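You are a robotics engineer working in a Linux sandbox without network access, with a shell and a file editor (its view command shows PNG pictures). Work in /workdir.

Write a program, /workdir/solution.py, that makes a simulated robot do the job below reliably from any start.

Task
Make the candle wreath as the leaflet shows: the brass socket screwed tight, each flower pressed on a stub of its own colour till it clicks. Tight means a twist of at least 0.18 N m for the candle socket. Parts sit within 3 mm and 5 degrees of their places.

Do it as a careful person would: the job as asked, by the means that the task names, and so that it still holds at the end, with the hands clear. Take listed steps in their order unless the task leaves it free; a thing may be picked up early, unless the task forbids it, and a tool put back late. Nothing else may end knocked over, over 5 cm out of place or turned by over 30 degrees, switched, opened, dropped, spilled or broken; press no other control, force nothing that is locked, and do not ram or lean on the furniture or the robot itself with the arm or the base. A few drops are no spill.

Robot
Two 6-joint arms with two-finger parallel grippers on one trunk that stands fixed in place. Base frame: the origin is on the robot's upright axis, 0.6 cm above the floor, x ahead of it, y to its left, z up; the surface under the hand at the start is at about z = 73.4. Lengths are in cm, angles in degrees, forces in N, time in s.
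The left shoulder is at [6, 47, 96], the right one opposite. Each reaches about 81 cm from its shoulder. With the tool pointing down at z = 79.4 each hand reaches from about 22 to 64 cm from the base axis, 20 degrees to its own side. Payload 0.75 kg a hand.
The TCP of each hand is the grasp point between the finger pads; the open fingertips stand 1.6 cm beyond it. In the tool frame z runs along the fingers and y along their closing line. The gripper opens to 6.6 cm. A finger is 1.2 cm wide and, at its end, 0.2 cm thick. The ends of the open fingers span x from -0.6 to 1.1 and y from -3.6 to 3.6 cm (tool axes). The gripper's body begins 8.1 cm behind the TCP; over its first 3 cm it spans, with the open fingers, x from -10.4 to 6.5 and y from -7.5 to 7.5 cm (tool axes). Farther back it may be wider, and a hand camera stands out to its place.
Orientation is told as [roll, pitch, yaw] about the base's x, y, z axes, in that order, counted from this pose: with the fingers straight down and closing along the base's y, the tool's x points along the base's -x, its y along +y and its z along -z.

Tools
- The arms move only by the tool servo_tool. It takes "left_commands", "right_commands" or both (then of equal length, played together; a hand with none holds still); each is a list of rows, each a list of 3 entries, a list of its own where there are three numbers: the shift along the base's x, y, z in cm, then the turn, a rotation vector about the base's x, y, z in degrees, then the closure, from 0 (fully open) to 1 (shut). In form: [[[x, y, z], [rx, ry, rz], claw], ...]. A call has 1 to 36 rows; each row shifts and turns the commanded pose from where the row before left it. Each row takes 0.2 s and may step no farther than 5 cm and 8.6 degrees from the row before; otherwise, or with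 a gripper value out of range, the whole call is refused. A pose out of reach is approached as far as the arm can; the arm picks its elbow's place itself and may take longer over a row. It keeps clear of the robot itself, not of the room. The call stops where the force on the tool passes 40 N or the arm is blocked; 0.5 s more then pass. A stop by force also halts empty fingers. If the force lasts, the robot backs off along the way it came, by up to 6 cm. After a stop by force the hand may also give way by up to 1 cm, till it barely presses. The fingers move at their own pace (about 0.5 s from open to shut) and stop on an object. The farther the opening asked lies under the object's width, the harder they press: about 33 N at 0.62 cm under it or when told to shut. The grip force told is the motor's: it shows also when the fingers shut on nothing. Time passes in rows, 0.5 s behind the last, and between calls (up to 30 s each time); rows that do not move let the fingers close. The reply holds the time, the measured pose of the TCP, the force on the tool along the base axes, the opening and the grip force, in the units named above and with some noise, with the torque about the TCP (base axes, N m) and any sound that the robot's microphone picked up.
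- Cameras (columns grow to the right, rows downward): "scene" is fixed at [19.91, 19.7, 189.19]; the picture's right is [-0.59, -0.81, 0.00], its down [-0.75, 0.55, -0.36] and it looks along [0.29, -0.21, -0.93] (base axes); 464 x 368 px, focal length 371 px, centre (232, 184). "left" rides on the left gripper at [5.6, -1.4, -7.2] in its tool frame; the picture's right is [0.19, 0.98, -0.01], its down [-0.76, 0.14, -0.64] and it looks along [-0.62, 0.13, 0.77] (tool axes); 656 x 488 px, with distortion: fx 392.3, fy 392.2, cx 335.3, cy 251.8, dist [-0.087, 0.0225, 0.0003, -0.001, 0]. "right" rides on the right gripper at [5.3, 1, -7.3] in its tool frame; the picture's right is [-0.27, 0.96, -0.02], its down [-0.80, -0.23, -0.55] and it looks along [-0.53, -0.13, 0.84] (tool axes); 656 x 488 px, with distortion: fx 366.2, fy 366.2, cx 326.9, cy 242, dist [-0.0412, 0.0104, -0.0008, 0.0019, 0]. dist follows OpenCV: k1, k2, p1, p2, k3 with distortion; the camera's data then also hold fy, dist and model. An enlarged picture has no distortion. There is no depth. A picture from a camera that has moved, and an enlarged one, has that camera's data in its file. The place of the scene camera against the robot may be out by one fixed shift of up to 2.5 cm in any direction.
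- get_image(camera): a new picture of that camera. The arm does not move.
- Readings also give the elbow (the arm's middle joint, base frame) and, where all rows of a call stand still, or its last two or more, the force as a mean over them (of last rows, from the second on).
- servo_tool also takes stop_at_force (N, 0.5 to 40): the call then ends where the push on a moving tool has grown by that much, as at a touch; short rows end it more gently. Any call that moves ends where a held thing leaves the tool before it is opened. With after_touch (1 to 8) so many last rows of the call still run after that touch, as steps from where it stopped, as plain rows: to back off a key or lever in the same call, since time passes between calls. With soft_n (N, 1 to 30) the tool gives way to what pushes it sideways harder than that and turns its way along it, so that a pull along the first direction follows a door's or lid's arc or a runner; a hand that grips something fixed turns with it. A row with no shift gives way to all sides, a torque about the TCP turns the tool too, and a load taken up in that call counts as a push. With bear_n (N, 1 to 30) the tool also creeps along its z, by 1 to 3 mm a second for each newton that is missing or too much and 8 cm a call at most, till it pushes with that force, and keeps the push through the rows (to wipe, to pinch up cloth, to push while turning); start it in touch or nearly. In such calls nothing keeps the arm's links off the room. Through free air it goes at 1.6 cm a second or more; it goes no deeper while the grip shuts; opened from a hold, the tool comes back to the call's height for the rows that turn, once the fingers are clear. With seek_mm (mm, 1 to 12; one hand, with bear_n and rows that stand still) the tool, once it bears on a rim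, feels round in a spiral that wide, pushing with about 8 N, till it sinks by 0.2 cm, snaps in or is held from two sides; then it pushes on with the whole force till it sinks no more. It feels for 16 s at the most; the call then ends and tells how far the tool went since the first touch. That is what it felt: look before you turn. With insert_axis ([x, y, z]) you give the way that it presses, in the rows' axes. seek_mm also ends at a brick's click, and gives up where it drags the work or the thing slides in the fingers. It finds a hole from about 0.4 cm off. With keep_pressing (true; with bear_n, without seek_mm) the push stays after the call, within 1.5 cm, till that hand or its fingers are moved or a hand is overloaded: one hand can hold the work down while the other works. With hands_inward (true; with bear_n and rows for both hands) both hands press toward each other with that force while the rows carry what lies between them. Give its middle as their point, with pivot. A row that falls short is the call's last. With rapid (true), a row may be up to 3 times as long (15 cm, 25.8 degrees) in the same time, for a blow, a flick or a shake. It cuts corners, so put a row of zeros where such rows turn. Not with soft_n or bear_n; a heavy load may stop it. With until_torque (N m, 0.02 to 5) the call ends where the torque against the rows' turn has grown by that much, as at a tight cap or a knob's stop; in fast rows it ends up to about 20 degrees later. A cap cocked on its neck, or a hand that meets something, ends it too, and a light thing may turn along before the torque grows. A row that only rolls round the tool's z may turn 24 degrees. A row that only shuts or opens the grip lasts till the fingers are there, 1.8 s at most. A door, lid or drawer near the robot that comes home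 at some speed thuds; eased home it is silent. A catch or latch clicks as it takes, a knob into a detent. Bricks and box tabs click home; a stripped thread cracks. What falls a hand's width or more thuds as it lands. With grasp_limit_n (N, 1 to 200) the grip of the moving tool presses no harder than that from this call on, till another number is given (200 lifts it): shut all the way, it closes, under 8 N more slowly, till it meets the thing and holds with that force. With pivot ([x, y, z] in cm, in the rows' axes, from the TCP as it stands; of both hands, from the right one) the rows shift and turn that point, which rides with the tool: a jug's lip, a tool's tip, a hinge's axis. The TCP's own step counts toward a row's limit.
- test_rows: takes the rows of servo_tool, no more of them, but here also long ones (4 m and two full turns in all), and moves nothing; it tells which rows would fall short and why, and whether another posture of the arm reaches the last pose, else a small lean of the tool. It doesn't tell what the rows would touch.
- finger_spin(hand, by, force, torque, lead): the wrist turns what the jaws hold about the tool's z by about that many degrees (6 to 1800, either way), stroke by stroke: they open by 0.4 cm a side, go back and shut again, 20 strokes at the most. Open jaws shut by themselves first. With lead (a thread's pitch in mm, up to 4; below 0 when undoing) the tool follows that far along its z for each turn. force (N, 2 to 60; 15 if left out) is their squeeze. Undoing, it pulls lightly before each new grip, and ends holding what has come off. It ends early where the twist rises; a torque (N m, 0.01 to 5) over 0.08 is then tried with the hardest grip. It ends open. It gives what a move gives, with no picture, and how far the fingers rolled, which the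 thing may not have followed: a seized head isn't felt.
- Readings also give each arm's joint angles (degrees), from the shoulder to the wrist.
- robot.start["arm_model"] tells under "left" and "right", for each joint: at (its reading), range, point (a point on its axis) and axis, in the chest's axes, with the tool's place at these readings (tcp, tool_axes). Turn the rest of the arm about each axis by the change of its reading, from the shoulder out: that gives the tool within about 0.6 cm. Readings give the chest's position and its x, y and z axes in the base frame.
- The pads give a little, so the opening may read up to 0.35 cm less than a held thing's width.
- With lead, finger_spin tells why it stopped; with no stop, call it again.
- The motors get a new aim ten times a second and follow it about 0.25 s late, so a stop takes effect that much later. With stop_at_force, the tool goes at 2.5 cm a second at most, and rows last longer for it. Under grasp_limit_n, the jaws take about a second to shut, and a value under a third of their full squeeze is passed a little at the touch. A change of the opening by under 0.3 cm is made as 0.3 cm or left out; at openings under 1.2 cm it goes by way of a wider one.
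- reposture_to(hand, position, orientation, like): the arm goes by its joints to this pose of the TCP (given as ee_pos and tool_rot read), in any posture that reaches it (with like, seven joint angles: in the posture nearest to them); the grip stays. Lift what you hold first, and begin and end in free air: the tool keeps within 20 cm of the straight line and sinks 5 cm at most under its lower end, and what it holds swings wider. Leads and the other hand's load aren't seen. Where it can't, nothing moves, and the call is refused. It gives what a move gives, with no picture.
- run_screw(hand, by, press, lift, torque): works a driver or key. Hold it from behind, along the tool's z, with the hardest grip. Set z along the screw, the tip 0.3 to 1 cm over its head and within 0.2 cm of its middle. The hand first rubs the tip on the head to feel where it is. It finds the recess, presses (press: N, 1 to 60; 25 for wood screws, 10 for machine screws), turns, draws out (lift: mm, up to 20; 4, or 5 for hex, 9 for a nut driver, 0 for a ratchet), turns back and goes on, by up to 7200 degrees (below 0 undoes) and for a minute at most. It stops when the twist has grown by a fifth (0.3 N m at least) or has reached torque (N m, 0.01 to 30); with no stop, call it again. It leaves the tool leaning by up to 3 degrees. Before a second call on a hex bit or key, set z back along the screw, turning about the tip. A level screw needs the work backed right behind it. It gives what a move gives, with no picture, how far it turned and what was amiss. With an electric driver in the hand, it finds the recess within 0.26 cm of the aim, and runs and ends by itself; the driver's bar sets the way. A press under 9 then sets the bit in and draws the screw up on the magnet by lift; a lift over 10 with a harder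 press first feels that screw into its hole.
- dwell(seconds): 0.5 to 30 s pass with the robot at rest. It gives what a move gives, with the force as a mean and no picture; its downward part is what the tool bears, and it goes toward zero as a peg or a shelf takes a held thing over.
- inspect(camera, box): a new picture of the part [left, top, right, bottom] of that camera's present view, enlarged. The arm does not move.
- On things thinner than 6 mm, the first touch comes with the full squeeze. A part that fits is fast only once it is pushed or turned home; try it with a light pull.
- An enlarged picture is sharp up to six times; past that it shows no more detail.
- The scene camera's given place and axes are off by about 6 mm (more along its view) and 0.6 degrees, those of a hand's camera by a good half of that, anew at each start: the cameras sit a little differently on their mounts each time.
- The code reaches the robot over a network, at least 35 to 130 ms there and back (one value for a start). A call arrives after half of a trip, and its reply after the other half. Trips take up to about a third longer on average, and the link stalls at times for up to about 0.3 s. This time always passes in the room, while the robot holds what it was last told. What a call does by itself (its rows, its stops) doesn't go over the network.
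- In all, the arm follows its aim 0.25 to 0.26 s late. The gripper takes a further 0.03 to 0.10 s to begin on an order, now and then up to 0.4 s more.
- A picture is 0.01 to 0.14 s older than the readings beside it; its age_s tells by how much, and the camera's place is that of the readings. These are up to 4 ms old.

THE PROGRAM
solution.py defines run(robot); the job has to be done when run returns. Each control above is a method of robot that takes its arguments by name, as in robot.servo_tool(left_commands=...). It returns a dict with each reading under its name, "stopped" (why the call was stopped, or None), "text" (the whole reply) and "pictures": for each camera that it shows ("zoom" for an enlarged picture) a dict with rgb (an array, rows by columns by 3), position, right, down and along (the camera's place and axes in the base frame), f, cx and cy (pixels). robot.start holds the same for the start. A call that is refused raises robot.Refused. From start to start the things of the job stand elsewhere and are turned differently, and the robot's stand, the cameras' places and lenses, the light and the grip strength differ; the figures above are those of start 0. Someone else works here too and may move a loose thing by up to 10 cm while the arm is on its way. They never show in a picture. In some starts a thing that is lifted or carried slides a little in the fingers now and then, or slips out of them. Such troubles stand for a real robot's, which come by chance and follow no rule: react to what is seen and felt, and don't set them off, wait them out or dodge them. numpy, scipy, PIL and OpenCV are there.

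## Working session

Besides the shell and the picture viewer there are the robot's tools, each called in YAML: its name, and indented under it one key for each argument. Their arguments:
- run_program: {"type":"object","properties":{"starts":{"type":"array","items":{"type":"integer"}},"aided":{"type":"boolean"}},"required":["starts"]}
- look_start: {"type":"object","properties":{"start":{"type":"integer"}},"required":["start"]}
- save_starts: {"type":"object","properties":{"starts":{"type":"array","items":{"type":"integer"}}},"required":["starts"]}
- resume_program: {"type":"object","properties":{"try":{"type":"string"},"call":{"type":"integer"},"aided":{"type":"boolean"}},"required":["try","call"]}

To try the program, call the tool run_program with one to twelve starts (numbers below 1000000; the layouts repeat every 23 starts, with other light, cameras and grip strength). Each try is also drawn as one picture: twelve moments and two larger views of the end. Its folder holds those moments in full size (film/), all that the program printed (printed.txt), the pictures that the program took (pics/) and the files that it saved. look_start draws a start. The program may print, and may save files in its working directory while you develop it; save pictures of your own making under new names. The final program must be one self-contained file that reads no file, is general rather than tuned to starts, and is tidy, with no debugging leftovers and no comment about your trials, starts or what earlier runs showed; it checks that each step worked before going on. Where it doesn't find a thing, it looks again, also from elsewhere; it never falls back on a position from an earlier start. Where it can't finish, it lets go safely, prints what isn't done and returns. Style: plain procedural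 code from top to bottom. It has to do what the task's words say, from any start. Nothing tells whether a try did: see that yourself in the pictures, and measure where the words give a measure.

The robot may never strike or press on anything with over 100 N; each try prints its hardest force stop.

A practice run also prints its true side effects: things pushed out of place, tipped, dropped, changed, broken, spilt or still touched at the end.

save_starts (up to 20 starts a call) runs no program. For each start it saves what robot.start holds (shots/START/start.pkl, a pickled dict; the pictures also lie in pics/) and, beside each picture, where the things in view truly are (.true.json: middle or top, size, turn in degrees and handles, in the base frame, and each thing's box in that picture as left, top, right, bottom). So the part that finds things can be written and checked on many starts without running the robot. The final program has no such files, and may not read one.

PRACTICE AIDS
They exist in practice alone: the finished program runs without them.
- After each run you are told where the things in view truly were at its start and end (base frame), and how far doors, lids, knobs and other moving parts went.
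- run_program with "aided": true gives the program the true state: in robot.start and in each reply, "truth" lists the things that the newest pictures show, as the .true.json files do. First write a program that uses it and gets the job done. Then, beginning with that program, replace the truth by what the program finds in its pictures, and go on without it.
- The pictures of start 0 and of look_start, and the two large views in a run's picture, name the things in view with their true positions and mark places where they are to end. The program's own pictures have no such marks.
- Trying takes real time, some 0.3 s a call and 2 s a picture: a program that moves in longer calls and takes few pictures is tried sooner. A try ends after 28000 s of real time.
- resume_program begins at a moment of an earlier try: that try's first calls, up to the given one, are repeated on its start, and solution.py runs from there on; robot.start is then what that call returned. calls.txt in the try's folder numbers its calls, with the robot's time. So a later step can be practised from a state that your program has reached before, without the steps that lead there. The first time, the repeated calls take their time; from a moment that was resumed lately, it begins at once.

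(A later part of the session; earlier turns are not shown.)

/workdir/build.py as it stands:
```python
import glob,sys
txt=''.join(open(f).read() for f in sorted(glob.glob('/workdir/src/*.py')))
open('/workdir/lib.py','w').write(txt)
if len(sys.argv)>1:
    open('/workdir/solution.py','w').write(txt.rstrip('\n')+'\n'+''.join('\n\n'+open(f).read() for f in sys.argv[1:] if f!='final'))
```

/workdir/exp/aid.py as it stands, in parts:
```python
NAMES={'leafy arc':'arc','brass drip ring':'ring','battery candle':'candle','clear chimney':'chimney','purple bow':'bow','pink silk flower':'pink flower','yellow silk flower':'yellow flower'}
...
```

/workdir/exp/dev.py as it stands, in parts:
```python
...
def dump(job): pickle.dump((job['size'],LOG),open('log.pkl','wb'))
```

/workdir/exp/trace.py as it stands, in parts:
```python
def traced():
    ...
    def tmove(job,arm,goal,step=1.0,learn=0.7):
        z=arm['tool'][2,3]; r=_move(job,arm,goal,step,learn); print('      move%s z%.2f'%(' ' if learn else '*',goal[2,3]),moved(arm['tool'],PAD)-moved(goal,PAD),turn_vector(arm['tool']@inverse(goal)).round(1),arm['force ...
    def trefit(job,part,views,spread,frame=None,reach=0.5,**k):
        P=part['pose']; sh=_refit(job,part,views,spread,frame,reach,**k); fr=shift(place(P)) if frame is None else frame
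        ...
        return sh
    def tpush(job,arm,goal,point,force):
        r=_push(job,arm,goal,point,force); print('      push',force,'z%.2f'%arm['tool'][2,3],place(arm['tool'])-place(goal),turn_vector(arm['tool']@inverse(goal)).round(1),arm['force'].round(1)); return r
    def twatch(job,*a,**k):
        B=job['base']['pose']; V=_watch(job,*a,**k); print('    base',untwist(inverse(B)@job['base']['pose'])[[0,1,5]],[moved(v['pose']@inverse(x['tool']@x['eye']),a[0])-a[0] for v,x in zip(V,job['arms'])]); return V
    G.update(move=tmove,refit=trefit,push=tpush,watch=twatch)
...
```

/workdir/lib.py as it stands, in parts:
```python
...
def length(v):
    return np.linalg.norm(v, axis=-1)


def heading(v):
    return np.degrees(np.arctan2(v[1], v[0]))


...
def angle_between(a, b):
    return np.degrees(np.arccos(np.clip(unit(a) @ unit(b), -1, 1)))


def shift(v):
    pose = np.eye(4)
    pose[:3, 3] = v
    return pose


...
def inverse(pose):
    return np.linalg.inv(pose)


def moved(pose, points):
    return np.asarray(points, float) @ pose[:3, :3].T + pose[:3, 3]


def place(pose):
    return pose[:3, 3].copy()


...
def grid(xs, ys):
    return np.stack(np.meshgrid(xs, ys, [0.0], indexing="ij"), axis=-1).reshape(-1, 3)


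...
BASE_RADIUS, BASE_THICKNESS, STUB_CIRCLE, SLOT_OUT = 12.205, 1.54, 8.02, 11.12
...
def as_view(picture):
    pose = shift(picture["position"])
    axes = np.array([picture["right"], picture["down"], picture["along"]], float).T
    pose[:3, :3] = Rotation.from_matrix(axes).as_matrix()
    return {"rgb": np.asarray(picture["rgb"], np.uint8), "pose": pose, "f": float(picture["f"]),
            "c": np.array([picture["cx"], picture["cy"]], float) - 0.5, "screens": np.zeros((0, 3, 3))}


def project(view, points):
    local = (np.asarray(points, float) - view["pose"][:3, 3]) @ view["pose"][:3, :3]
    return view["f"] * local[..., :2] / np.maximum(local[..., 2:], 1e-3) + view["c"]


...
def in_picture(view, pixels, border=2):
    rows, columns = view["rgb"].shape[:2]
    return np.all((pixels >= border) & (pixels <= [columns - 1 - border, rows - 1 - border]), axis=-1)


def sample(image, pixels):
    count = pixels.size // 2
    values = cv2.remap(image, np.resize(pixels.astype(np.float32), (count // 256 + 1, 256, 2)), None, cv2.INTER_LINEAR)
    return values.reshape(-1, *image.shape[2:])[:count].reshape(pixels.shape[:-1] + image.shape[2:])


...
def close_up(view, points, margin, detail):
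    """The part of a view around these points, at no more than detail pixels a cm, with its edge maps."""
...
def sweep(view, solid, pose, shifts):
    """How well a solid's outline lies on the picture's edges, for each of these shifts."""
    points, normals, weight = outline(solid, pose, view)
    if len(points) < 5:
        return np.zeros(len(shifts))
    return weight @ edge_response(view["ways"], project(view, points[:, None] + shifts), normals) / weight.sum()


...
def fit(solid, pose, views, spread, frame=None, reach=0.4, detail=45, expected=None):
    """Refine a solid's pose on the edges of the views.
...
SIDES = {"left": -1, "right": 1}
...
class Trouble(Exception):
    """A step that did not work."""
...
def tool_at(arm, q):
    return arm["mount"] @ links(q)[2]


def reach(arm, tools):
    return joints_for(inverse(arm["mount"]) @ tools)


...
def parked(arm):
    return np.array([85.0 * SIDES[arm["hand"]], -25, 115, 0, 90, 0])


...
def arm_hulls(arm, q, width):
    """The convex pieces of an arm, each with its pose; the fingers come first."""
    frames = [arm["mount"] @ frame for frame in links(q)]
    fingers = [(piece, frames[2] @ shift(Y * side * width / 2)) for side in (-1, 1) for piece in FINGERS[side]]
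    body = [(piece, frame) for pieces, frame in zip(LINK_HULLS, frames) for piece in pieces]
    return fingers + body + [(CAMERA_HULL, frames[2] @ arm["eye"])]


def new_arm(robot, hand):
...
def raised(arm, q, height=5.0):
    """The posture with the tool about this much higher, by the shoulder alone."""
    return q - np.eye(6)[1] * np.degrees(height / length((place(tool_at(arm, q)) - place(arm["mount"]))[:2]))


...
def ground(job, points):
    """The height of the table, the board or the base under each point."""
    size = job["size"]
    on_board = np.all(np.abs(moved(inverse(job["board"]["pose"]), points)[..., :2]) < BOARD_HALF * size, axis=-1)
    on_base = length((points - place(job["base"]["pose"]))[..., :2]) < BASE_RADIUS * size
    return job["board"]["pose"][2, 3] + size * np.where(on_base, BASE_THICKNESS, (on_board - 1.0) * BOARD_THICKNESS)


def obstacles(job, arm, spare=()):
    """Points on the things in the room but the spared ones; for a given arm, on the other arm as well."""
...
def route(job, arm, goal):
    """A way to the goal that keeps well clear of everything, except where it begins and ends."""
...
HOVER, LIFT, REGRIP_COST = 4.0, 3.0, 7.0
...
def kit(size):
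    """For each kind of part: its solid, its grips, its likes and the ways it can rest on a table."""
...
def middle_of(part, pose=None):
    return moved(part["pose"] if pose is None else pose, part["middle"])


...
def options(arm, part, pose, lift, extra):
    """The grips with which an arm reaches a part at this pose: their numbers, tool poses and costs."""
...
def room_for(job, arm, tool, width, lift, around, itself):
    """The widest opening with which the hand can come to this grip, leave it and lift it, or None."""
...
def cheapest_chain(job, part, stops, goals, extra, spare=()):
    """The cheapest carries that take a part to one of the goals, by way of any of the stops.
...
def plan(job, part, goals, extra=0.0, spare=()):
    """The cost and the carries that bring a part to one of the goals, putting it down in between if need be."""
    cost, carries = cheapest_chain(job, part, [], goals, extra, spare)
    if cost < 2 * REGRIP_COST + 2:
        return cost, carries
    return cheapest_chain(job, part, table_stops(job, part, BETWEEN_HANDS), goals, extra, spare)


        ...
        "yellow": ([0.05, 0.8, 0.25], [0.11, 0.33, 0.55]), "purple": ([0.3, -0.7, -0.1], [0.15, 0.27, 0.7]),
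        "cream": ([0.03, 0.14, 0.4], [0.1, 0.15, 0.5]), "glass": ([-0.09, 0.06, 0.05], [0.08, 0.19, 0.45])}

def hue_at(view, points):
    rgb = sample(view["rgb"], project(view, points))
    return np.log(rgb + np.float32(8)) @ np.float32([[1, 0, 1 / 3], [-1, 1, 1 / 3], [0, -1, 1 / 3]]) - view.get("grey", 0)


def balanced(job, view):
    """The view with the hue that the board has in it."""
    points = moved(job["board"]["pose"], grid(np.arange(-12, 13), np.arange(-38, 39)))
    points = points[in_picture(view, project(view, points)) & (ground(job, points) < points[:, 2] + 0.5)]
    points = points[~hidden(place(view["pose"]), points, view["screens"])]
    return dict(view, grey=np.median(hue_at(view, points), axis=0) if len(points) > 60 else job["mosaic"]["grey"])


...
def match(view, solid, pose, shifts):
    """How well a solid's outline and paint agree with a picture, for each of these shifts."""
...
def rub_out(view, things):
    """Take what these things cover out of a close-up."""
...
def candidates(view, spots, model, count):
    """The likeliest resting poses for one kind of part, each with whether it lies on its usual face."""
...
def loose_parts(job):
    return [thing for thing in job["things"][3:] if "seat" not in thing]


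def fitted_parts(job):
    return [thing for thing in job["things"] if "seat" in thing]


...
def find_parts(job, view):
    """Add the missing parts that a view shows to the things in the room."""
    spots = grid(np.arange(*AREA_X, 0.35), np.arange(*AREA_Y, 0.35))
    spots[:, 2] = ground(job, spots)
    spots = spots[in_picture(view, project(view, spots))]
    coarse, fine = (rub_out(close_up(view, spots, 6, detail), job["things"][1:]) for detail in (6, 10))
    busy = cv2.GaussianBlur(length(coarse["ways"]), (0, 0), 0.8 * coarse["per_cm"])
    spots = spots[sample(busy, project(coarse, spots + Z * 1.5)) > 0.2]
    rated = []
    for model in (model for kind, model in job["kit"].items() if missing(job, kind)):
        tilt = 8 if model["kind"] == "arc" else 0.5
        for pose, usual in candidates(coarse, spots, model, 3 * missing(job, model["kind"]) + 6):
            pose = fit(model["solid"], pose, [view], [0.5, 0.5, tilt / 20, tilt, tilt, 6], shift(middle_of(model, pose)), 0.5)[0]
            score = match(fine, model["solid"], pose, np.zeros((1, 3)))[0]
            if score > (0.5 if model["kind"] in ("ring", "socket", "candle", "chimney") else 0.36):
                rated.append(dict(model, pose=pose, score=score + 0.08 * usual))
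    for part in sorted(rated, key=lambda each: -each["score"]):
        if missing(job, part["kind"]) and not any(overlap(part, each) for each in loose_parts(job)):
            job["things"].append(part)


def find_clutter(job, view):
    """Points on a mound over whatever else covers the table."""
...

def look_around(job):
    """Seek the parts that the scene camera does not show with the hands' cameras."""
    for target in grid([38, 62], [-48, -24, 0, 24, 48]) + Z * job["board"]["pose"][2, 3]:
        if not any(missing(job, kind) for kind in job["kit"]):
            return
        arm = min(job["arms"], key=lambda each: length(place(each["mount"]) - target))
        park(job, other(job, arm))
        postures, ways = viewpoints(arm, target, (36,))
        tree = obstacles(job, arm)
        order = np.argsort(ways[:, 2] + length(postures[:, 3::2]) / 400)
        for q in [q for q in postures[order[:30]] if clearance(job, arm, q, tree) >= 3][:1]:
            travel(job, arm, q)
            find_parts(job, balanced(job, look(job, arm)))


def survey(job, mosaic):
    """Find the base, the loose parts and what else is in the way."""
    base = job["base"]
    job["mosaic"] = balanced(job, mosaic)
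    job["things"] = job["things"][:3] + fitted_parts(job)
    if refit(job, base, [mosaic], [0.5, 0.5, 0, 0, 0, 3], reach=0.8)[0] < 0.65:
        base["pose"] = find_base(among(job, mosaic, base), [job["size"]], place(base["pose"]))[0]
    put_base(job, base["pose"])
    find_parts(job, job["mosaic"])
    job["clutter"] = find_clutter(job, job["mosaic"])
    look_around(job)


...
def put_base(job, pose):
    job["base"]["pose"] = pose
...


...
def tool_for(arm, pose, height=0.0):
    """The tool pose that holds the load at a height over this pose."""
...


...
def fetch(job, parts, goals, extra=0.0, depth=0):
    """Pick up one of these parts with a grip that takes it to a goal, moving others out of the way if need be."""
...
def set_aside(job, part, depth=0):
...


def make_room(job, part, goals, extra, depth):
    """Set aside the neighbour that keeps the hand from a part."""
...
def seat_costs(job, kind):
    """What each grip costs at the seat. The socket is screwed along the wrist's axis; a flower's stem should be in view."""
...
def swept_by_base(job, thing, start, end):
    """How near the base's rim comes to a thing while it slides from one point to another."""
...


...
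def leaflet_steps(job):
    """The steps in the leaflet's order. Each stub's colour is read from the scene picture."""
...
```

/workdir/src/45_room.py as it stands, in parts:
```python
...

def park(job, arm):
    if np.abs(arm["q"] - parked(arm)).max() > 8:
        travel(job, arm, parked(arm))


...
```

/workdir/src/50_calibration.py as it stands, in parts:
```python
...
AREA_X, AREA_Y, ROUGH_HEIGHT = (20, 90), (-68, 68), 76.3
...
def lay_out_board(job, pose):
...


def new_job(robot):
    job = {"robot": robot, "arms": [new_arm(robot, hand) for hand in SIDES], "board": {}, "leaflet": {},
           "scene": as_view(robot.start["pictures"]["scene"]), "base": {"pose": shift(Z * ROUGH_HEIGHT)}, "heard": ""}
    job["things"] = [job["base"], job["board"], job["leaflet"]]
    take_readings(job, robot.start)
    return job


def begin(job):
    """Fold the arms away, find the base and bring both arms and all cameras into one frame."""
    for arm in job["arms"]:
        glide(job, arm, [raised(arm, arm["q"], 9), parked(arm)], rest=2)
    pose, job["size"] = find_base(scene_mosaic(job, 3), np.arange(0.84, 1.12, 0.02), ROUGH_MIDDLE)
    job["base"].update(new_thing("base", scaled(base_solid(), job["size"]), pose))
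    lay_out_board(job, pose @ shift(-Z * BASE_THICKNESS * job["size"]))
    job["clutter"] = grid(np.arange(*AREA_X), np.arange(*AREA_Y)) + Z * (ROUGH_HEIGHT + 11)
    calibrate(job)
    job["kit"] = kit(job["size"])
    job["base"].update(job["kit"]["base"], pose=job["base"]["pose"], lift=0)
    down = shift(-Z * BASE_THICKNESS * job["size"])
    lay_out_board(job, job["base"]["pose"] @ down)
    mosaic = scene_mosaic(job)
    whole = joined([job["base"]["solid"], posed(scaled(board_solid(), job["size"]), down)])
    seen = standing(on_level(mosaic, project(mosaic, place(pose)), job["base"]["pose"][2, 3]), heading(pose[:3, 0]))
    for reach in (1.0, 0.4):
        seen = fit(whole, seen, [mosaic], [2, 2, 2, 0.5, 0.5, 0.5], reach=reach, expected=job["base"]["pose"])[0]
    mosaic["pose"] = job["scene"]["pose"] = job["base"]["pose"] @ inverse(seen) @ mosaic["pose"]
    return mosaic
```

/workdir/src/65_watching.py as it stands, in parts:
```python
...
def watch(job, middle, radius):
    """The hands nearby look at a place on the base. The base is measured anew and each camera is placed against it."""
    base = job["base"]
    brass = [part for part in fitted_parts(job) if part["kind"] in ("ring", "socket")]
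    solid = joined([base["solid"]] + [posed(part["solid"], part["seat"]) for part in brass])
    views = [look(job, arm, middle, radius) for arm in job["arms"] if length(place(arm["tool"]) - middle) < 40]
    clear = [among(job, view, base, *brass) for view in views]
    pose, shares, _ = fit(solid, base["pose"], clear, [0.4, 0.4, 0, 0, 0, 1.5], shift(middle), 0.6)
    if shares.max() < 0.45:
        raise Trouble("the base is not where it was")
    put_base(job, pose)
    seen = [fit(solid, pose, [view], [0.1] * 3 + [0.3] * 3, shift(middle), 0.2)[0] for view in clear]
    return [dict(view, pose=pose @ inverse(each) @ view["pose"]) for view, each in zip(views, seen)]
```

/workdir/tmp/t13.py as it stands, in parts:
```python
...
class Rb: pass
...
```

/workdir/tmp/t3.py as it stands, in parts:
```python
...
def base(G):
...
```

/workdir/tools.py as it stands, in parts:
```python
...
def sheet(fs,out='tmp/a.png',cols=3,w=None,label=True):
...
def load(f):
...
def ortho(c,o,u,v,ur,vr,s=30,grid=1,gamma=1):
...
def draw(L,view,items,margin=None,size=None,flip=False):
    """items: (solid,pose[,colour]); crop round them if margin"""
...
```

View /workdir/tmp/a.png

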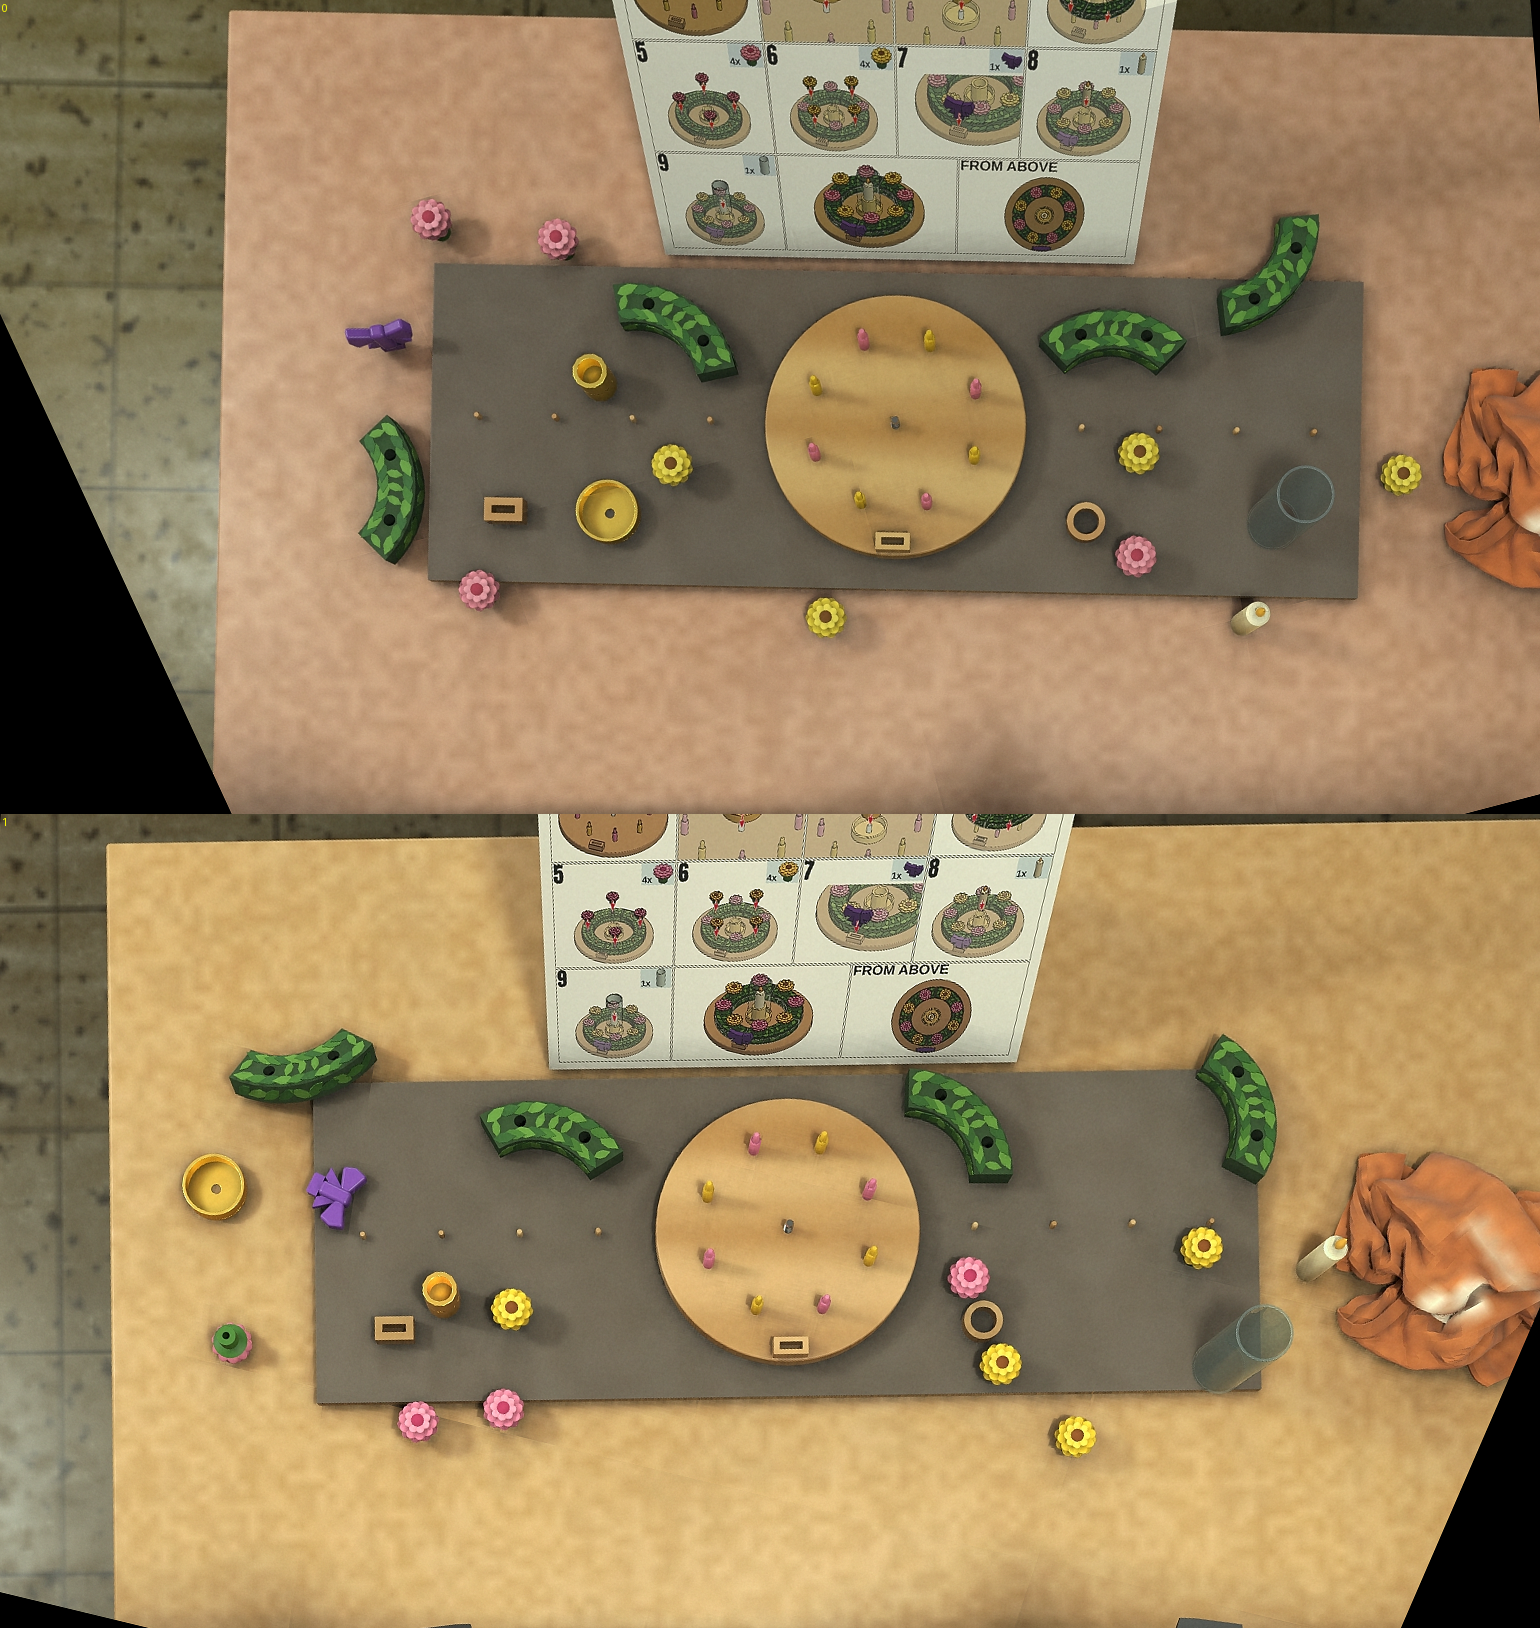

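```bash
cd /workdir && python3 - <<'E'
import re
def sub(f,a,b):
    s=open(f).read(); assert s.count(a)==1,(f,a,s.count(a)); open(f,'w').write(s.replace(a,b))
sub('src/45_room.py','''def park(job, arm):
    if np.abs(arm["q"] - parked(arm)).max() > 8:
''','''def at_work(arm):
    return np.abs(arm["q"] - parked(arm)).max() > 8


def park(job, arm):
    if at_work(arm):
''')
sub('src/65_watching.py','if length(place(arm["tool"]) - middle) < 40]','if at_work(arm)]')
sub('src/50_calibration.py','''"base": {"pose": shift(Z * ROUGH_HEIGHT)}, "heard": ""}''','''"base": {"pose": shift(Z * ROUGH_HEIGHT)}, "heard": "",
           "clutter": grid(np.arange(*AREA_X), np.arange(*AREA_Y)) + Z * (ROUGH_HEIGHT + 11)}''')
sub('src/50_calibration.py','''    job["clutter"] = grid(np.arange(*AREA_X), np.arange(*AREA_Y)) + Z * (ROUGH_HEIGHT + 11)
''','')
sub('exp/trace.py','def tpush(job,arm,goal,point,force):\n        r=_push(job,arm,goal,point,force);','def tpush(job,arm,goal,point,force,**o):\n        r=_push(job,arm,goal,point,force,**o);')
sub('exp/trace.py',"arm['force'].round(1)); return r\n    def twatch","arm['force'].round(1),'q5 %.0f tw %.2f'%(arm['q'][5],arm['twist'])); return r\n    def twatch")
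sub('exp/trace.py',"zip(V,job['arms'])","zip(V,[x for x in job['arms'] if at_work(x)])")
E
cat > ed.py <<'E'
def sub(f,a,b):
    import glob
    f=glob.glob('/workdir/src/%s*'%f)[0] if f[0].isdigit() else f
    s=open(f).read(); assert s.count(a)==1,(f,a,s.count(a)); open(f,'w').write(s.replace(a,b))
def redef(f,name,new):
    import glob,re
    f=glob.glob('/workdir/src/%s*'%f)[0] if f[0].isdigit() else f
    s=open(f).read(); m=re.search(r'^def %s\(.*?\n(?=\n\n|\Z)'%name,s,re.S|re.M); assert m,(f,name)
    open(f,'w').write(s[:m.start()]+new.strip('\n')+'\n'+s[m.end():] if new else s[:m.start()]+s[m.end()+2:])
E
cat > tmp/off.py <<'E'
import sys,os; sys.path[:0]=['.','tmp']
from t13 import *
def offline(s):
    f=f'tmp/off{s}.pkl'
    m=as_view(pickle.load(open(f'runs/009_start{s}/mosaic.pkl','rb')))
    pose,k=pickle.load(open(f,'rb'))
    rb=Rb(); rb.start=pickle.load(open(f'shots/{s}/start.pkl','rb'))
    job={'robot':rb,'arms':[new_arm(rb,h) for h in SIDES],'board':{},'leaflet':{},'scene':m,'base':{},'clutter':np.zeros((0,3)),'heard':'','size':k}
    job['things']=[job['base'],job['board'],job['leaflet']]
    for a in job['arms']: a.update(q=parked(a),width=6.6,tool=tool_at(a,parked(a)))
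    m['screens']=np.concatenate([moved(P,p['faces']) for a in job['arms'] for p,P in arm_hulls(a,a['q'],6.6)])
    job['kit']=kit(k); job['base'].update(job['kit']['base'],pose=pose,lift=0); lay_out_board(job,pose@shift(-Z*BASE_THICKNESS*k))
    job['mosaic']=m=balanced(job,m)
    return job,m
def truth(s):
    return json.load(open(glob.glob(f'shots/{s}/pics/*scene.true.json')[0]))
def with_parts(s):
    job,m=offline(s)
    job['things']+=[dict(job['kit'][k],pose=P) for k,P in pickle.load(open(f'tmp/parts{s}.pkl','rb'))]; job['clutter']=find_clutter(job,m); return job,m
E
cat > tmp/t25.py <<'E'
from off import *
exec(open('exp/aid.py').read())
for s in map(int,sys.argv[1:]):
    job,m=offline(s); t0=time.time()
    find_parts(job,m); parts=loose_parts(job); T=[t for t in truth(s)['things'] if t['name'] in NAMES]
    o=[]
    for p in sorted(parts,key=lambda p:p['kind']):
        kd=p['kind']
        d=[(length(project(m,middle_of(p))-project(m,np.array(t['centre'])))/13,t['tilt']) for t in T if NAMES[t['name']]==kd]; d,tl=min(d) if d else (0,0); tilt=angle_between(p['pose'][:3,2],Z)
        o.append(kd[:2]+'%.2f'%p['score']+(' BAD%s'%middle_of(p).round(0) if d>3 else '')+(' TILT%d/%d'%(tilt,tl) if abs(tilt-tl)>4 else ''))
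    print(s,len(parts),'%.0fs'%(time.time()-t0),' '.join(o))
    pickle.dump([(p['kind'],p['pose']) for p in parts],open(f'tmp/parts{s}.pkl','wb'))
E
python3 build.py; export OMP_NUM_THREADS=1 OPENBLAS_NUM_THREADS=1; (python3 tmp/t25.py 0 1 2 3 4 5 > tmp/o1 2>&1 &  python3 tmp/t25.py 6 7 8 9 10 11 > tmp/o2 2>&1; wait); cat tmp/o1 tmp/o2
```

```text
0 17 58s ar0.99 ar0.97 ar0.97 TILT14/10 ar0.92 bo0.86 ca0.94 ch0.87 pi0.80 pi0.78 pi0.76 pi0.74 ri1.02 so0.93 ye0.82 ye0.78 ye0.74 ye0.74
1 17 43s ar0.99 ar0.98 ar0.94 ar0.86 TILT4/0 bo0.57 ca0.75 ch0.85 pi0.80 pi0.78 pi0.78 pi0.77 ri0.97 so0.89 ye0.80 ye0.78 ye0.72 ye0.68
2 17 40s ar0.98 ar0.97 ar0.97 ar0.93 bo0.65 ca0.96 ch0.87 pi0.78 pi0.76 pi0.74 pi0.73 ri1.00 so0.89 ye0.77 ye0.73 ye0.72 ye0.70
3 17 57s ar1.00 ar1.00 ar0.96 ar0.95 bo0.67 ca0.95 ch0.97 pi0.82 pi0.77 pi0.76 pi0.75 ri1.02 so0.82 ye0.77 ye0.71 ye0.71 ye0.70
4 17 47s ar1.01 ar0.95 ar0.94 ar0.93 bo0.71 ca0.98 ch0.85 pi0.77 pi0.72 pi0.70 pi0.68 ri0.99 so0.91 ye0.81 ye0.76 ye0.76 ye0.70
5 16 66s ar0.98 ar0.98 ar0.92 ar0.86 bo0.81 ca0.94 ch0.81 pi0.85 pi0.76 pi0.74 pi0.73 ri1.00 so0.92 ye0.77 ye0.76 ye0.75
6 17 50s ar0.98 TILT22/18 ar0.95 ar0.94 ar0.92 bo0.65 ca0.92 ch0.91 pi0.83 pi0.82 pi0.81 pi0.79 ri0.98 so0.94 ye0.77 ye0.76 ye0.71 ye0.69
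7 17 50s ar1.00 ar0.97 ar0.96 ar0.95 bo0.79 ca0.77 ch0.89 pi0.76 pi0.75 pi0.75 pi0.74 ri1.02 so0.97 ye0.78 ye0.76 ye0.75 ye0.75
8 17 49s ar1.00 ar0.99 ar0.95 ar0.92 bo0.73 ca0.96 ch0.85 pi0.76 pi0.71 pi0.69 pi0.49 ri1.00 so0.96 ye0.72 ye0.69 ye0.67 ye0.64
9 17 51s ar0.97 ar0.95 ar0.94 ar0.92 TILT4/0 bo0.84 ca0.91 ch0.90 pi0.83 pi0.78 pi0.78 pi0.76 ri1.01 so0.84 ye0.72 ye0.69 ye0.63 ye0.54
10 16 45s ar0.98 ar0.94 ar0.93 ar0.88 bo0.92 ca0.98 pi0.83 pi0.78 pi0.77 BAD[37. 47. 76.] pi0.77 ri0.90 so0.89 ye0.72 ye0.70 ye0.68 ye0.59
11 17 48s ar1.01 ar1.00 ar0.95 ar0.93 TILT4/0 bo0.69 ca0.91 ch0.84 pi0.77 pi0.76 pi0.74 pi0.71 ri0.99 so0.91 ye0.80 ye0.77 ye0.75 ye0.73
```

```bash
cd /workdir && cat > tmp/t26.py <<'E'
from off import *
ims=[]
for s in map(int,sys.argv[1:]):
    job,m=with_parts(s)
    im=draw(L,m,[(p['solid'],p['pose']) for p in loose_parts(job)])
    for u in project(m,job['clutter']): cv2.circle(im,tuple(map(int,u)),2,(0,0,255),-1)
    ims.append(ortho(dict(c0(m),rgb=im),[0,0,75],-Y,-X,(-70,78),(-82,-25),10,0))
sheet(ims,cols=1)
E
python3 tmp/t26.py 5 10
```

```text
(no output)
```

View /workdir/tmp/a.png

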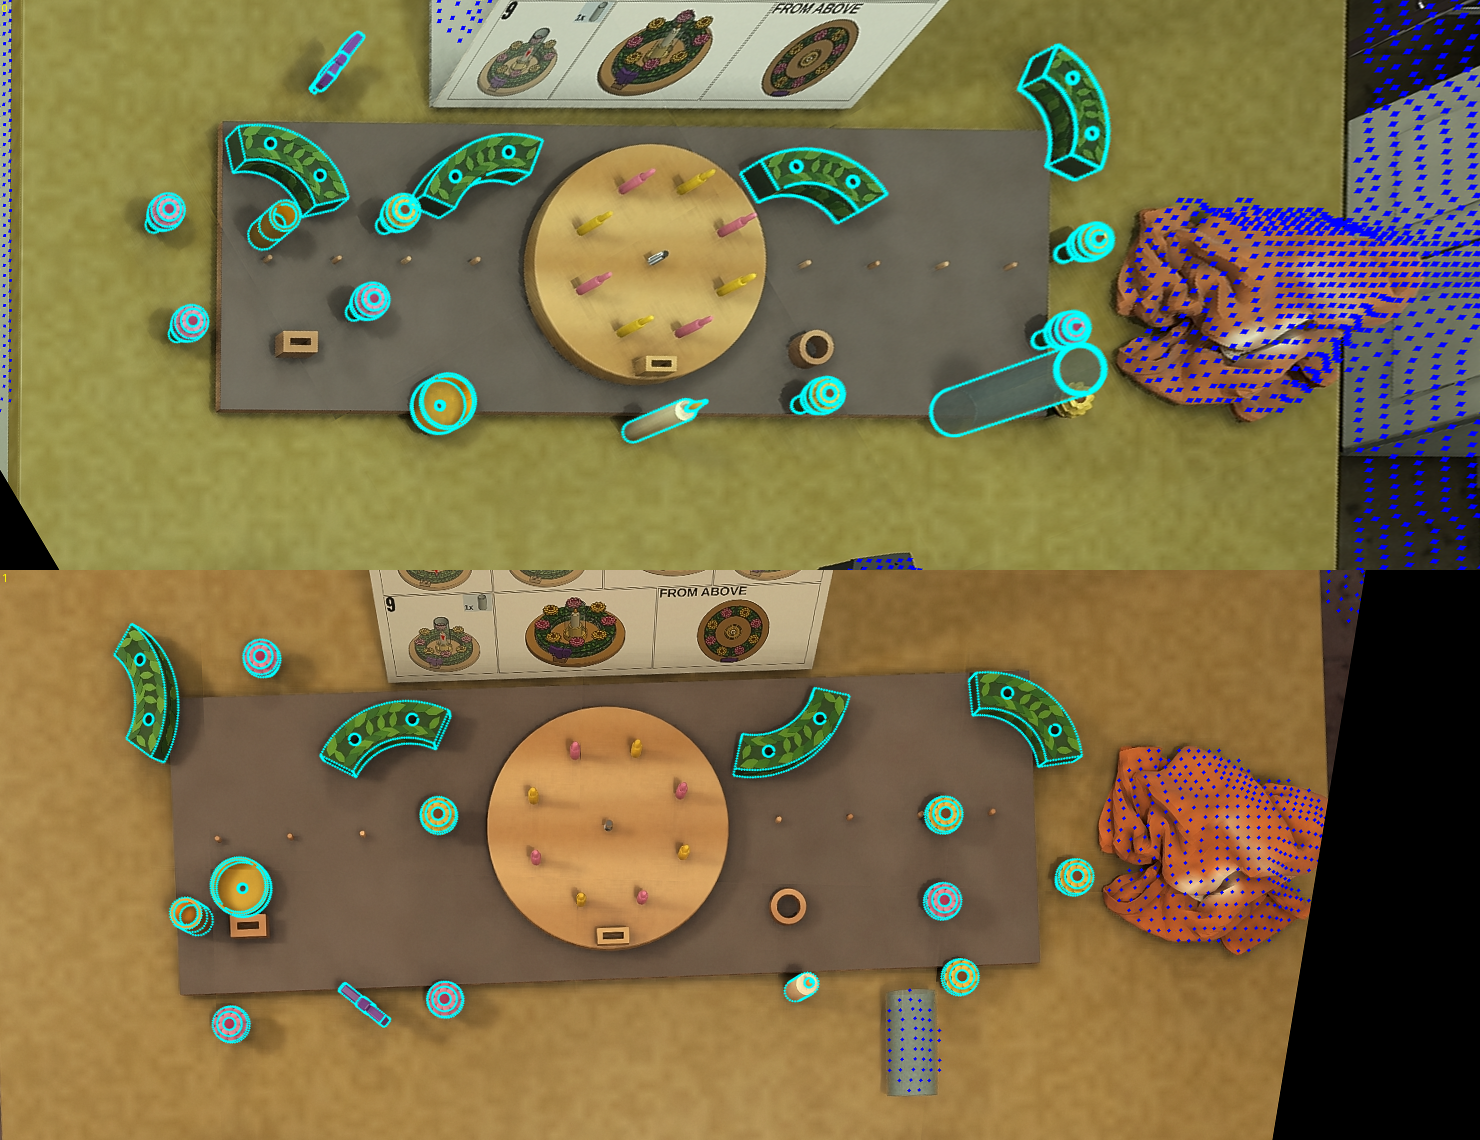

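```bash
cd /workdir && cat > tmp/t27.py <<'E'
from off import *
for s in map(int,sys.argv[2:]):
    job,view=offline(s)
    spots = grid(np.arange(*AREA_X, 0.35), np.arange(*AREA_Y, 0.35))
    spots[:, 2] = ground(job, spots)
    spots = spots[in_picture(view, project(view, spots))]
    coarse, fine = (rub_out(close_up(view, spots, 6, detail), job["things"][1:]) for detail in (6, 10))
    busy = cv2.GaussianBlur(length(coarse["ways"]), (0, 0), 0.8 * coarse["per_cm"])
    n=len(spots); b=sample(busy, project(coarse, spots + Z * 1.5))
    print([(t,(b>t).mean().round(2)) for t in (.1,.15,.2)], sample(busy,project(coarse,np.array([[34.5,-21,76]]))))
    spots = spots[b > 0.1]
    model=job['kit'][sys.argv[1]]
    for pose, usual in candidates(coarse, spots, model, 9):
        pose = fit(model["solid"], pose, [view], [0.5, 0.5, .03, .5, .5, 6], shift(middle_of(model, pose)), 0.5)[0]
        print(middle_of(model,pose),usual,match(fine, model["solid"], pose, np.zeros((1, 3))),sweep(fine,model['solid'],pose,np.zeros((1,3))),hue_at(fine,middle_of(model,pose)[None]))
E
python3 tmp/t27.py chimney 10
```

```text
[(0.1, np.float64(0.79)), (0.15, np.float64(0.57)), (0.2, np.float64(0.38))] [0.23]
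[41.978 45.523 77.232] False [0.34] [0.41] [[ 0.006 -0.007  0.06 ]]
[58.841 -7.666 77.233] False [0.184] [0.282] [[-0.    -0.008 -0.045]]
[53.574 49.3   77.233] False [0.174] [0.276] [[ 0.001 -0.014  0.09 ]]
[ 34.56  -20.689  76.212] False [0.423] [0.865] [[-0.25  -0.079  0.411]]
[44.564 40.203 77.234] False [0.21] [0.274] [[-0.002 -0.007  0.058]]
[60.811 25.803 77.233] False [0.209] [0.348] [[ 0.004  0.011 -0.072]]
[44.238 48.903 77.237] False [0.209] [0.431] [[-0.011 -0.024 -0.032]]
[ 46.988 -28.332  77.232] False [0.172] [0.241] [[ 0.017  0.003 -0.087]]
[ 46.495 -12.56   77.234] False [0.21] [0.238] [[-0.013  0.     0.022]]
```

```bash
cd /workdir && cat > tmp/t28.py <<'E'
from off import *
for s in range(12):
    job,view=with_parts(s)
    spots = grid(np.arange(*AREA_X, 0.35), np.arange(*AREA_Y, 0.35))
    spots[:, 2] = ground(job, spots)
    spots = spots[in_picture(view, project(view, spots))]
    coarse = rub_out(close_up(view, spots, 6, 6), job["things"][1:3])
    busy = cv2.GaussianBlur(length(coarse["ways"])**2, (0, 0), 1.5 * coarse["per_cm"])
    b=sample(busy, project(coarse, spots + Z * 1.5))
    P=np.array([middle_of(p) for p in loose_parts(job)]+[[34.56,-20.7,76.2]]*(s==10)); P[:,2]=ground(job,P)+1.5
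    v=sample(busy,project(coarse,P))
    ch=[p for p in loose_parts(job) if p['kind']=='chimney']
    print(s,[float((b>t).mean().round(2)) for t in (.08,.1,.12,.15,.2)],np.sort(v)[:4],[np.percentile(hue_at(view,moved(p['pose'],p['solid']['skin']*[.7,.7,1])),[10,50,90],axis=0).T.round(2).tolist() for p in ch])
E
python3 tmp/t28.py
```

```text
0 [0.46, 0.42, 0.38, 0.34, 0.27] [0.139 0.498 0.525 0.54 ] [[[-0.15, -0.12, -0.1], [-0.08, -0.06, -0.04], [-0.21, -0.15, -0.06]]]
1 [0.41, 0.38, 0.35, 0.32, 0.27] [0.419 0.479 0.553 0.563] [[[-0.11, -0.07, 0.01], [-0.06, 0.05, 0.17], [-0.23, -0.05, 0.09]]]
2 [0.47, 0.42, 0.36, 0.29, 0.19] [0.249 0.45  0.517 0.519] [[[-0.13, -0.09, 0.05], [-0.12, -0.04, 0.04], [-0.11, -0.04, 0.08]]]
3 [0.53, 0.48, 0.44, 0.4, 0.33] [0.307 0.494 0.554 0.622] [[[-0.09, -0.04, -0.02], [0.0, 0.08, 0.11], [-0.01, 0.08, 0.19]]]
4 [0.49, 0.45, 0.41, 0.36, 0.26] [0.161 0.524 0.54  0.552] [[[-0.14, -0.11, -0.09], [-0.08, -0.05, -0.02], [-0.22, -0.17, -0.07]]]
5 [0.68, 0.61, 0.55, 0.5, 0.44] [0.276 0.555 0.607 0.62 ] [[[-0.18, -0.16, -0.09], [-0.05, -0.03, 0.13], [-0.15, -0.08, -0.0]]]
6 [0.47, 0.43, 0.4, 0.35, 0.27] [0.212 0.539 0.567 0.576] [[[-0.15, -0.11, -0.04], [-0.05, -0.01, 0.09], [-0.22, -0.13, 0.08]]]
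7 [0.49, 0.45, 0.41, 0.36, 0.27] [0.197 0.561 0.587 0.592] [[[-0.13, -0.1, -0.07], [-0.07, -0.05, -0.02], [-0.23, -0.18, -0.08]]]
8 [0.45, 0.41, 0.38, 0.34, 0.27] [0.167 0.431 0.515 0.547] [[[-0.14, -0.11, -0.09], [-0.06, -0.04, -0.02], [-0.27, -0.22, -0.08]]]
9 [0.52, 0.47, 0.43, 0.38, 0.3] [0.251 0.419 0.511 0.537] [[[-0.18, -0.15, -0.06], [-0.06, -0.01, 0.1], [-0.17, 0.04, 0.18]]]
10 [0.44, 0.4, 0.37, 0.33, 0.28] [0.274 0.569 0.579 0.585] []
11 [0.46, 0.42, 0.39, 0.35, 0.29] [0.335 0.513 0.534 0.547] [[[-0.1, -0.06, 0.02], [-0.05, -0.02, 0.13], [-0.29, -0.18, 0.01]]]
```

```bash
cd /workdir && python3 - <<'E'
from ed import *
sub('62','"glass": ([-0.09, 0.06, 0.05], [0.08, 0.19, 0.45])','"glass": ([-0.13, 0.04, 0.1], [0.13, 0.26, 0.6])')
sub('62','''    busy = cv2.GaussianBlur(length(coarse["ways"]), (0, 0), 0.8 * coarse["per_cm"])
    spots = spots[sample(busy, project(coarse, spots + Z * 1.5)) > 0.2]
''','''    busy = sample(cv2.GaussianBlur(length(coarse["ways"]) ** 2, (0, 0), 1.5 * coarse["per_cm"]), project(coarse, spots + Z * 1.5))
''')
sub('62','''        for pose, usual in candidates(coarse, spots, model, 3''','''        likely = spots[busy > (0.06 if model["kind"] == "chimney" else 0.22)]
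        for pose, usual in candidates(coarse, likely, model, 3''')
sub('62','''    job["clutter"] = find_clutter(job, job["mosaic"])
    look_around(job)
''','''    look_around(job)
    job["clutter"] = find_clutter(job, job["mosaic"])
''')
E
python3 build.py; export OMP_NUM_THREADS=1 OPENBLAS_NUM_THREADS=1; python3 tmp/t25.py 10 &
cat > tmp/t29.py <<'E'
# dry run of the planner
from off import *
def fake(job):
    def pick(job,part,carry):
        a=carry['arm']; T=part['pose']@carry['grip']; q=reach(a,T)
        t0=time.time()
        try: L.route(job,a,raised(a,reach(a,T@shift(-Z*HOVER))))
        except Trouble as e: print('ROUTE',e,end=' ')
        print('%s%s[e%.0f l%.0f o%.1f]'%(a['hand'][0].upper(),middle_of(part)[:2].round(0).astype(int),q[2],angle_between(T[:3,2],-Z),carry['wide']-carry['width']),end='>'); a['load']=part; a['grip']=inverse(carry['grip'])
    def put(job,a,pose,o):
        T=tool_for(a,pose); q=reach(a,T); print('%s[e%.0f l%.0f o%.1f]'%(a['load']['kind'][:2],q[2],angle_between(T[:3,2],-Z),o),end='  '); a['load']['pose']=pose; a['load']=None
    L.pick_up=pick; L.put_down=put; return pick,put
for s in map(int,sys.argv[1:]):
    job,m=with_parts(s); pick,put=fake(job); T0=time.time()
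    steps=leaflet_steps(job); base=job['base']; home=base['pose']
    print('== layout',s,'size %.2f'%job['size'],place(home),[ (place(b)-place(home))[:2].round(1) for b in (steps[0]['berth'],steps[2]['berth'])],'far %.1f'%min(length((place(steps[0]['berth'])-place(a['mount']))[:2]) for a in job['arms']))
    for st in steps:
        t0=time.time()
        try:
            if length(place(st['berth'])-place(base['pose']))>.9:
                print('  slide',end=' ')
                for p in loose_parts(job):
                    if swept_by_base(job,p,place(base['pose']),place(st['berth']))<.8: set_aside(job,p)
                for k in range(3):
                    c=cheapest_chain(job, base, [], [(st['berth'], 0, 0)], 0.0, fitted_parts(job))[1]
                    if c: break
                    make_room(job, base, [(st['berth'], 0, 0)], 0.0, 0)
                pick(job,base,c[0]); put(job,c[0]['arm'],st['berth'],c[0]['loose']); put_base(job,st['berth']); print()
            print('  ',st['kind'][:6].ljust(6),end=' ')
            parts=[e for e in loose_parts(job) if e['kind']==st['kind']]
            if not parts: raise Trouble('none')
            c=fetch(job,parts,[(base['pose']@st['seat'],st['lift'],0)],seat_costs(job,st['kind'])); p=c['arm']['load']
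            put(job,c['arm'],c['goal'],c['loose']-c['width']); p['seat']=inverse(base['pose'])@p['pose']
        except Trouble as e: print('TROUBLE',e,end=' ')
        print('%.0fs'%(time.time()-t0),flush=True)
    print('total %.0f'%(time.time()-T0))
E
python3 tmp/t29.py 4; wait
```

```text
== layout 4 size 0.96 [ 52.929 -11.416  76.3  ] [array([-2.9, -2.7]), array([-2.9, -2.7])] far 55.0
  slide R[ 52 -11][e76 l0 o2.0]>ba[e89 l0 o5.0]  
   ring   L[45 15][e76 l0 o1.0]>ri[e80 l0 o6.6]  R[29  3][e59 l0 o1.0]>ri[e59 l0 o1.0]  0s
   socket L[57 15][e47 l8 o2.0]>so[e87 l8 o5.0]  R[30  3][e59 l0 o2.0]>so[e61 l0 o2.0]  0s
   arc    L[48 35][e96 l0 o2.0]>ar[e89 l0 o5.5]  R[28  7][e59 l22 o2.0]>ar[e42 l22 o2.0]  7s
   arc    R[ 67 -45][e49 l15 o2.0]>ar[e65 l15 o2.0]  7s
   arc    TROUBLE no hand gets at the arc 7s
   arc    TROUBLE no hand gets at the arc 8s
   pink f R[ 41 -33][e120 l22 o2.0]>pi[e62 l22 o2.0]  1s
   pink f L[38 26][e112 l0 o2.0]>pi[e79 l0 o5.7]  R[33  5][e76 l22 o2.0]>pi[e92 l22 o2.0]  1s
   pink f L[72 30][e49 l30 o2.0]>pi[e46 l30 o2.0]  0s
   pink f L[70 19][e52 l45 o2.0]>pi[e36 l45 o2.0]  0s
   yellow R[36 -5][e91 l23 o2.0]>ye[e75 l22 o2.0]  0s
   yellow R[ 50 -33][e101 l23 o2.0]>ye[e64 l22 o2.0]  0s
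   yellow R[ 49 -57][e107 l22 o2.0]>ye[e100 l23 o2.0]  0s
   yellow L[49  8][e78 l30 o2.0]>ye[e40 l30 o2.0]  0s
  slide R[ 49 -14][e89 l0 o2.0]>ba[e76 l0 o5.0]  
   bow    L[61 35][e55 l0 o2.0]>bo[e75 l0 o3.2]  R[26  0][e75 l0 o2.0]>bo[e75 l0 o2.0]  1s
   candle R[ 35 -43][e134 l7 o2.0]>ca[e51 l7 o2.0]  0s
   chimne R[ 44 -46][e119 l15 o1.8]>ch[e64 l15 o1.8]  0s
total 34
10 17 47s ar0.98 ar0.94 ar0.93 ar0.88 bo0.92 ca0.98 ch0.87 pi0.83 pi0.78 pi0.77 BAD[37. 47. 76.] pi0.77 ri0.90 so0.89 ye0.72 ye0.70 ye0.68 ye0.59
```

```bash
cd /workdir && cat > tmp/t30.py <<'E'
from off import *
job,m=with_parts(int(sys.argv[1]))
steps=leaflet_steps(job); put_base(job,steps[2]['berth'])
for p in loose_parts(job):
    if p['kind']!=sys.argv[2]: continue
    print(middle_of(p),heading(p['pose'][:3,0]))
    around=obstacles(job,None,[p]); own=cKDTree(moved(p['pose'],p['solid']['skin']))
    for a in job['arms']:
        g,T,c=options(a,p,p['pose'],LIFT,0); ok=[room_for(job,a,t,p['widths'][i],LIFT,around,own) for i,t in zip(g,T)]
        print('  ',a['hand'],len(g),sum(o is not None for o in ok),min([x+p['poor'][i]/2 for x,o,i in zip(c,ok,g) if o]+[99]))
    for st in steps:
        if st['kind']==p['kind']:
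            t0=time.time(); r=plan(job,p,[(job['base']['pose']@st['seat'],st['lift'],0)],seat_costs(job,st['kind'])); print('     ',r[0],len(r[1]),'%.1fs'%(time.time()-t0))
E
python3 tmp/t30.py 4 arc
```

```text
[47.635 34.599 74.331] -90.91696138886441
   left 321 66 0.01617514966322468
   right 0 0 99
      18.142591400765212 2 0.6s
      14.598924407810768 2 0.3s
      14.5848996760541 2 0.5s
      14.97603919217775 2 0.5s
[ 66.765 -45.464  75.146] -129.41638041274595
   left 0 0 99
   right 244 31 0.5829557017878146
      19.936366187359706 2 0.9s
      8.194260207130544 1 0.1s
      9.676931938737702 1 0.1s
      8.555722975467553 1 0.1s
[62.166  8.468 75.058] -33.97532729267919
   left 22 0 99
   right 0 0 99
      inf 0 0.5s
      inf 0 0.5s
      inf 0 0.4s
      inf 0 0.5s
[ 60.923 -31.052  75.171] -1.2874710815100607
   left 0 0 99
   right 468 0 99
      inf 0 5.2s
      inf 0 5.9s
      inf 0 6.3s
      inf 0 7.1s
```

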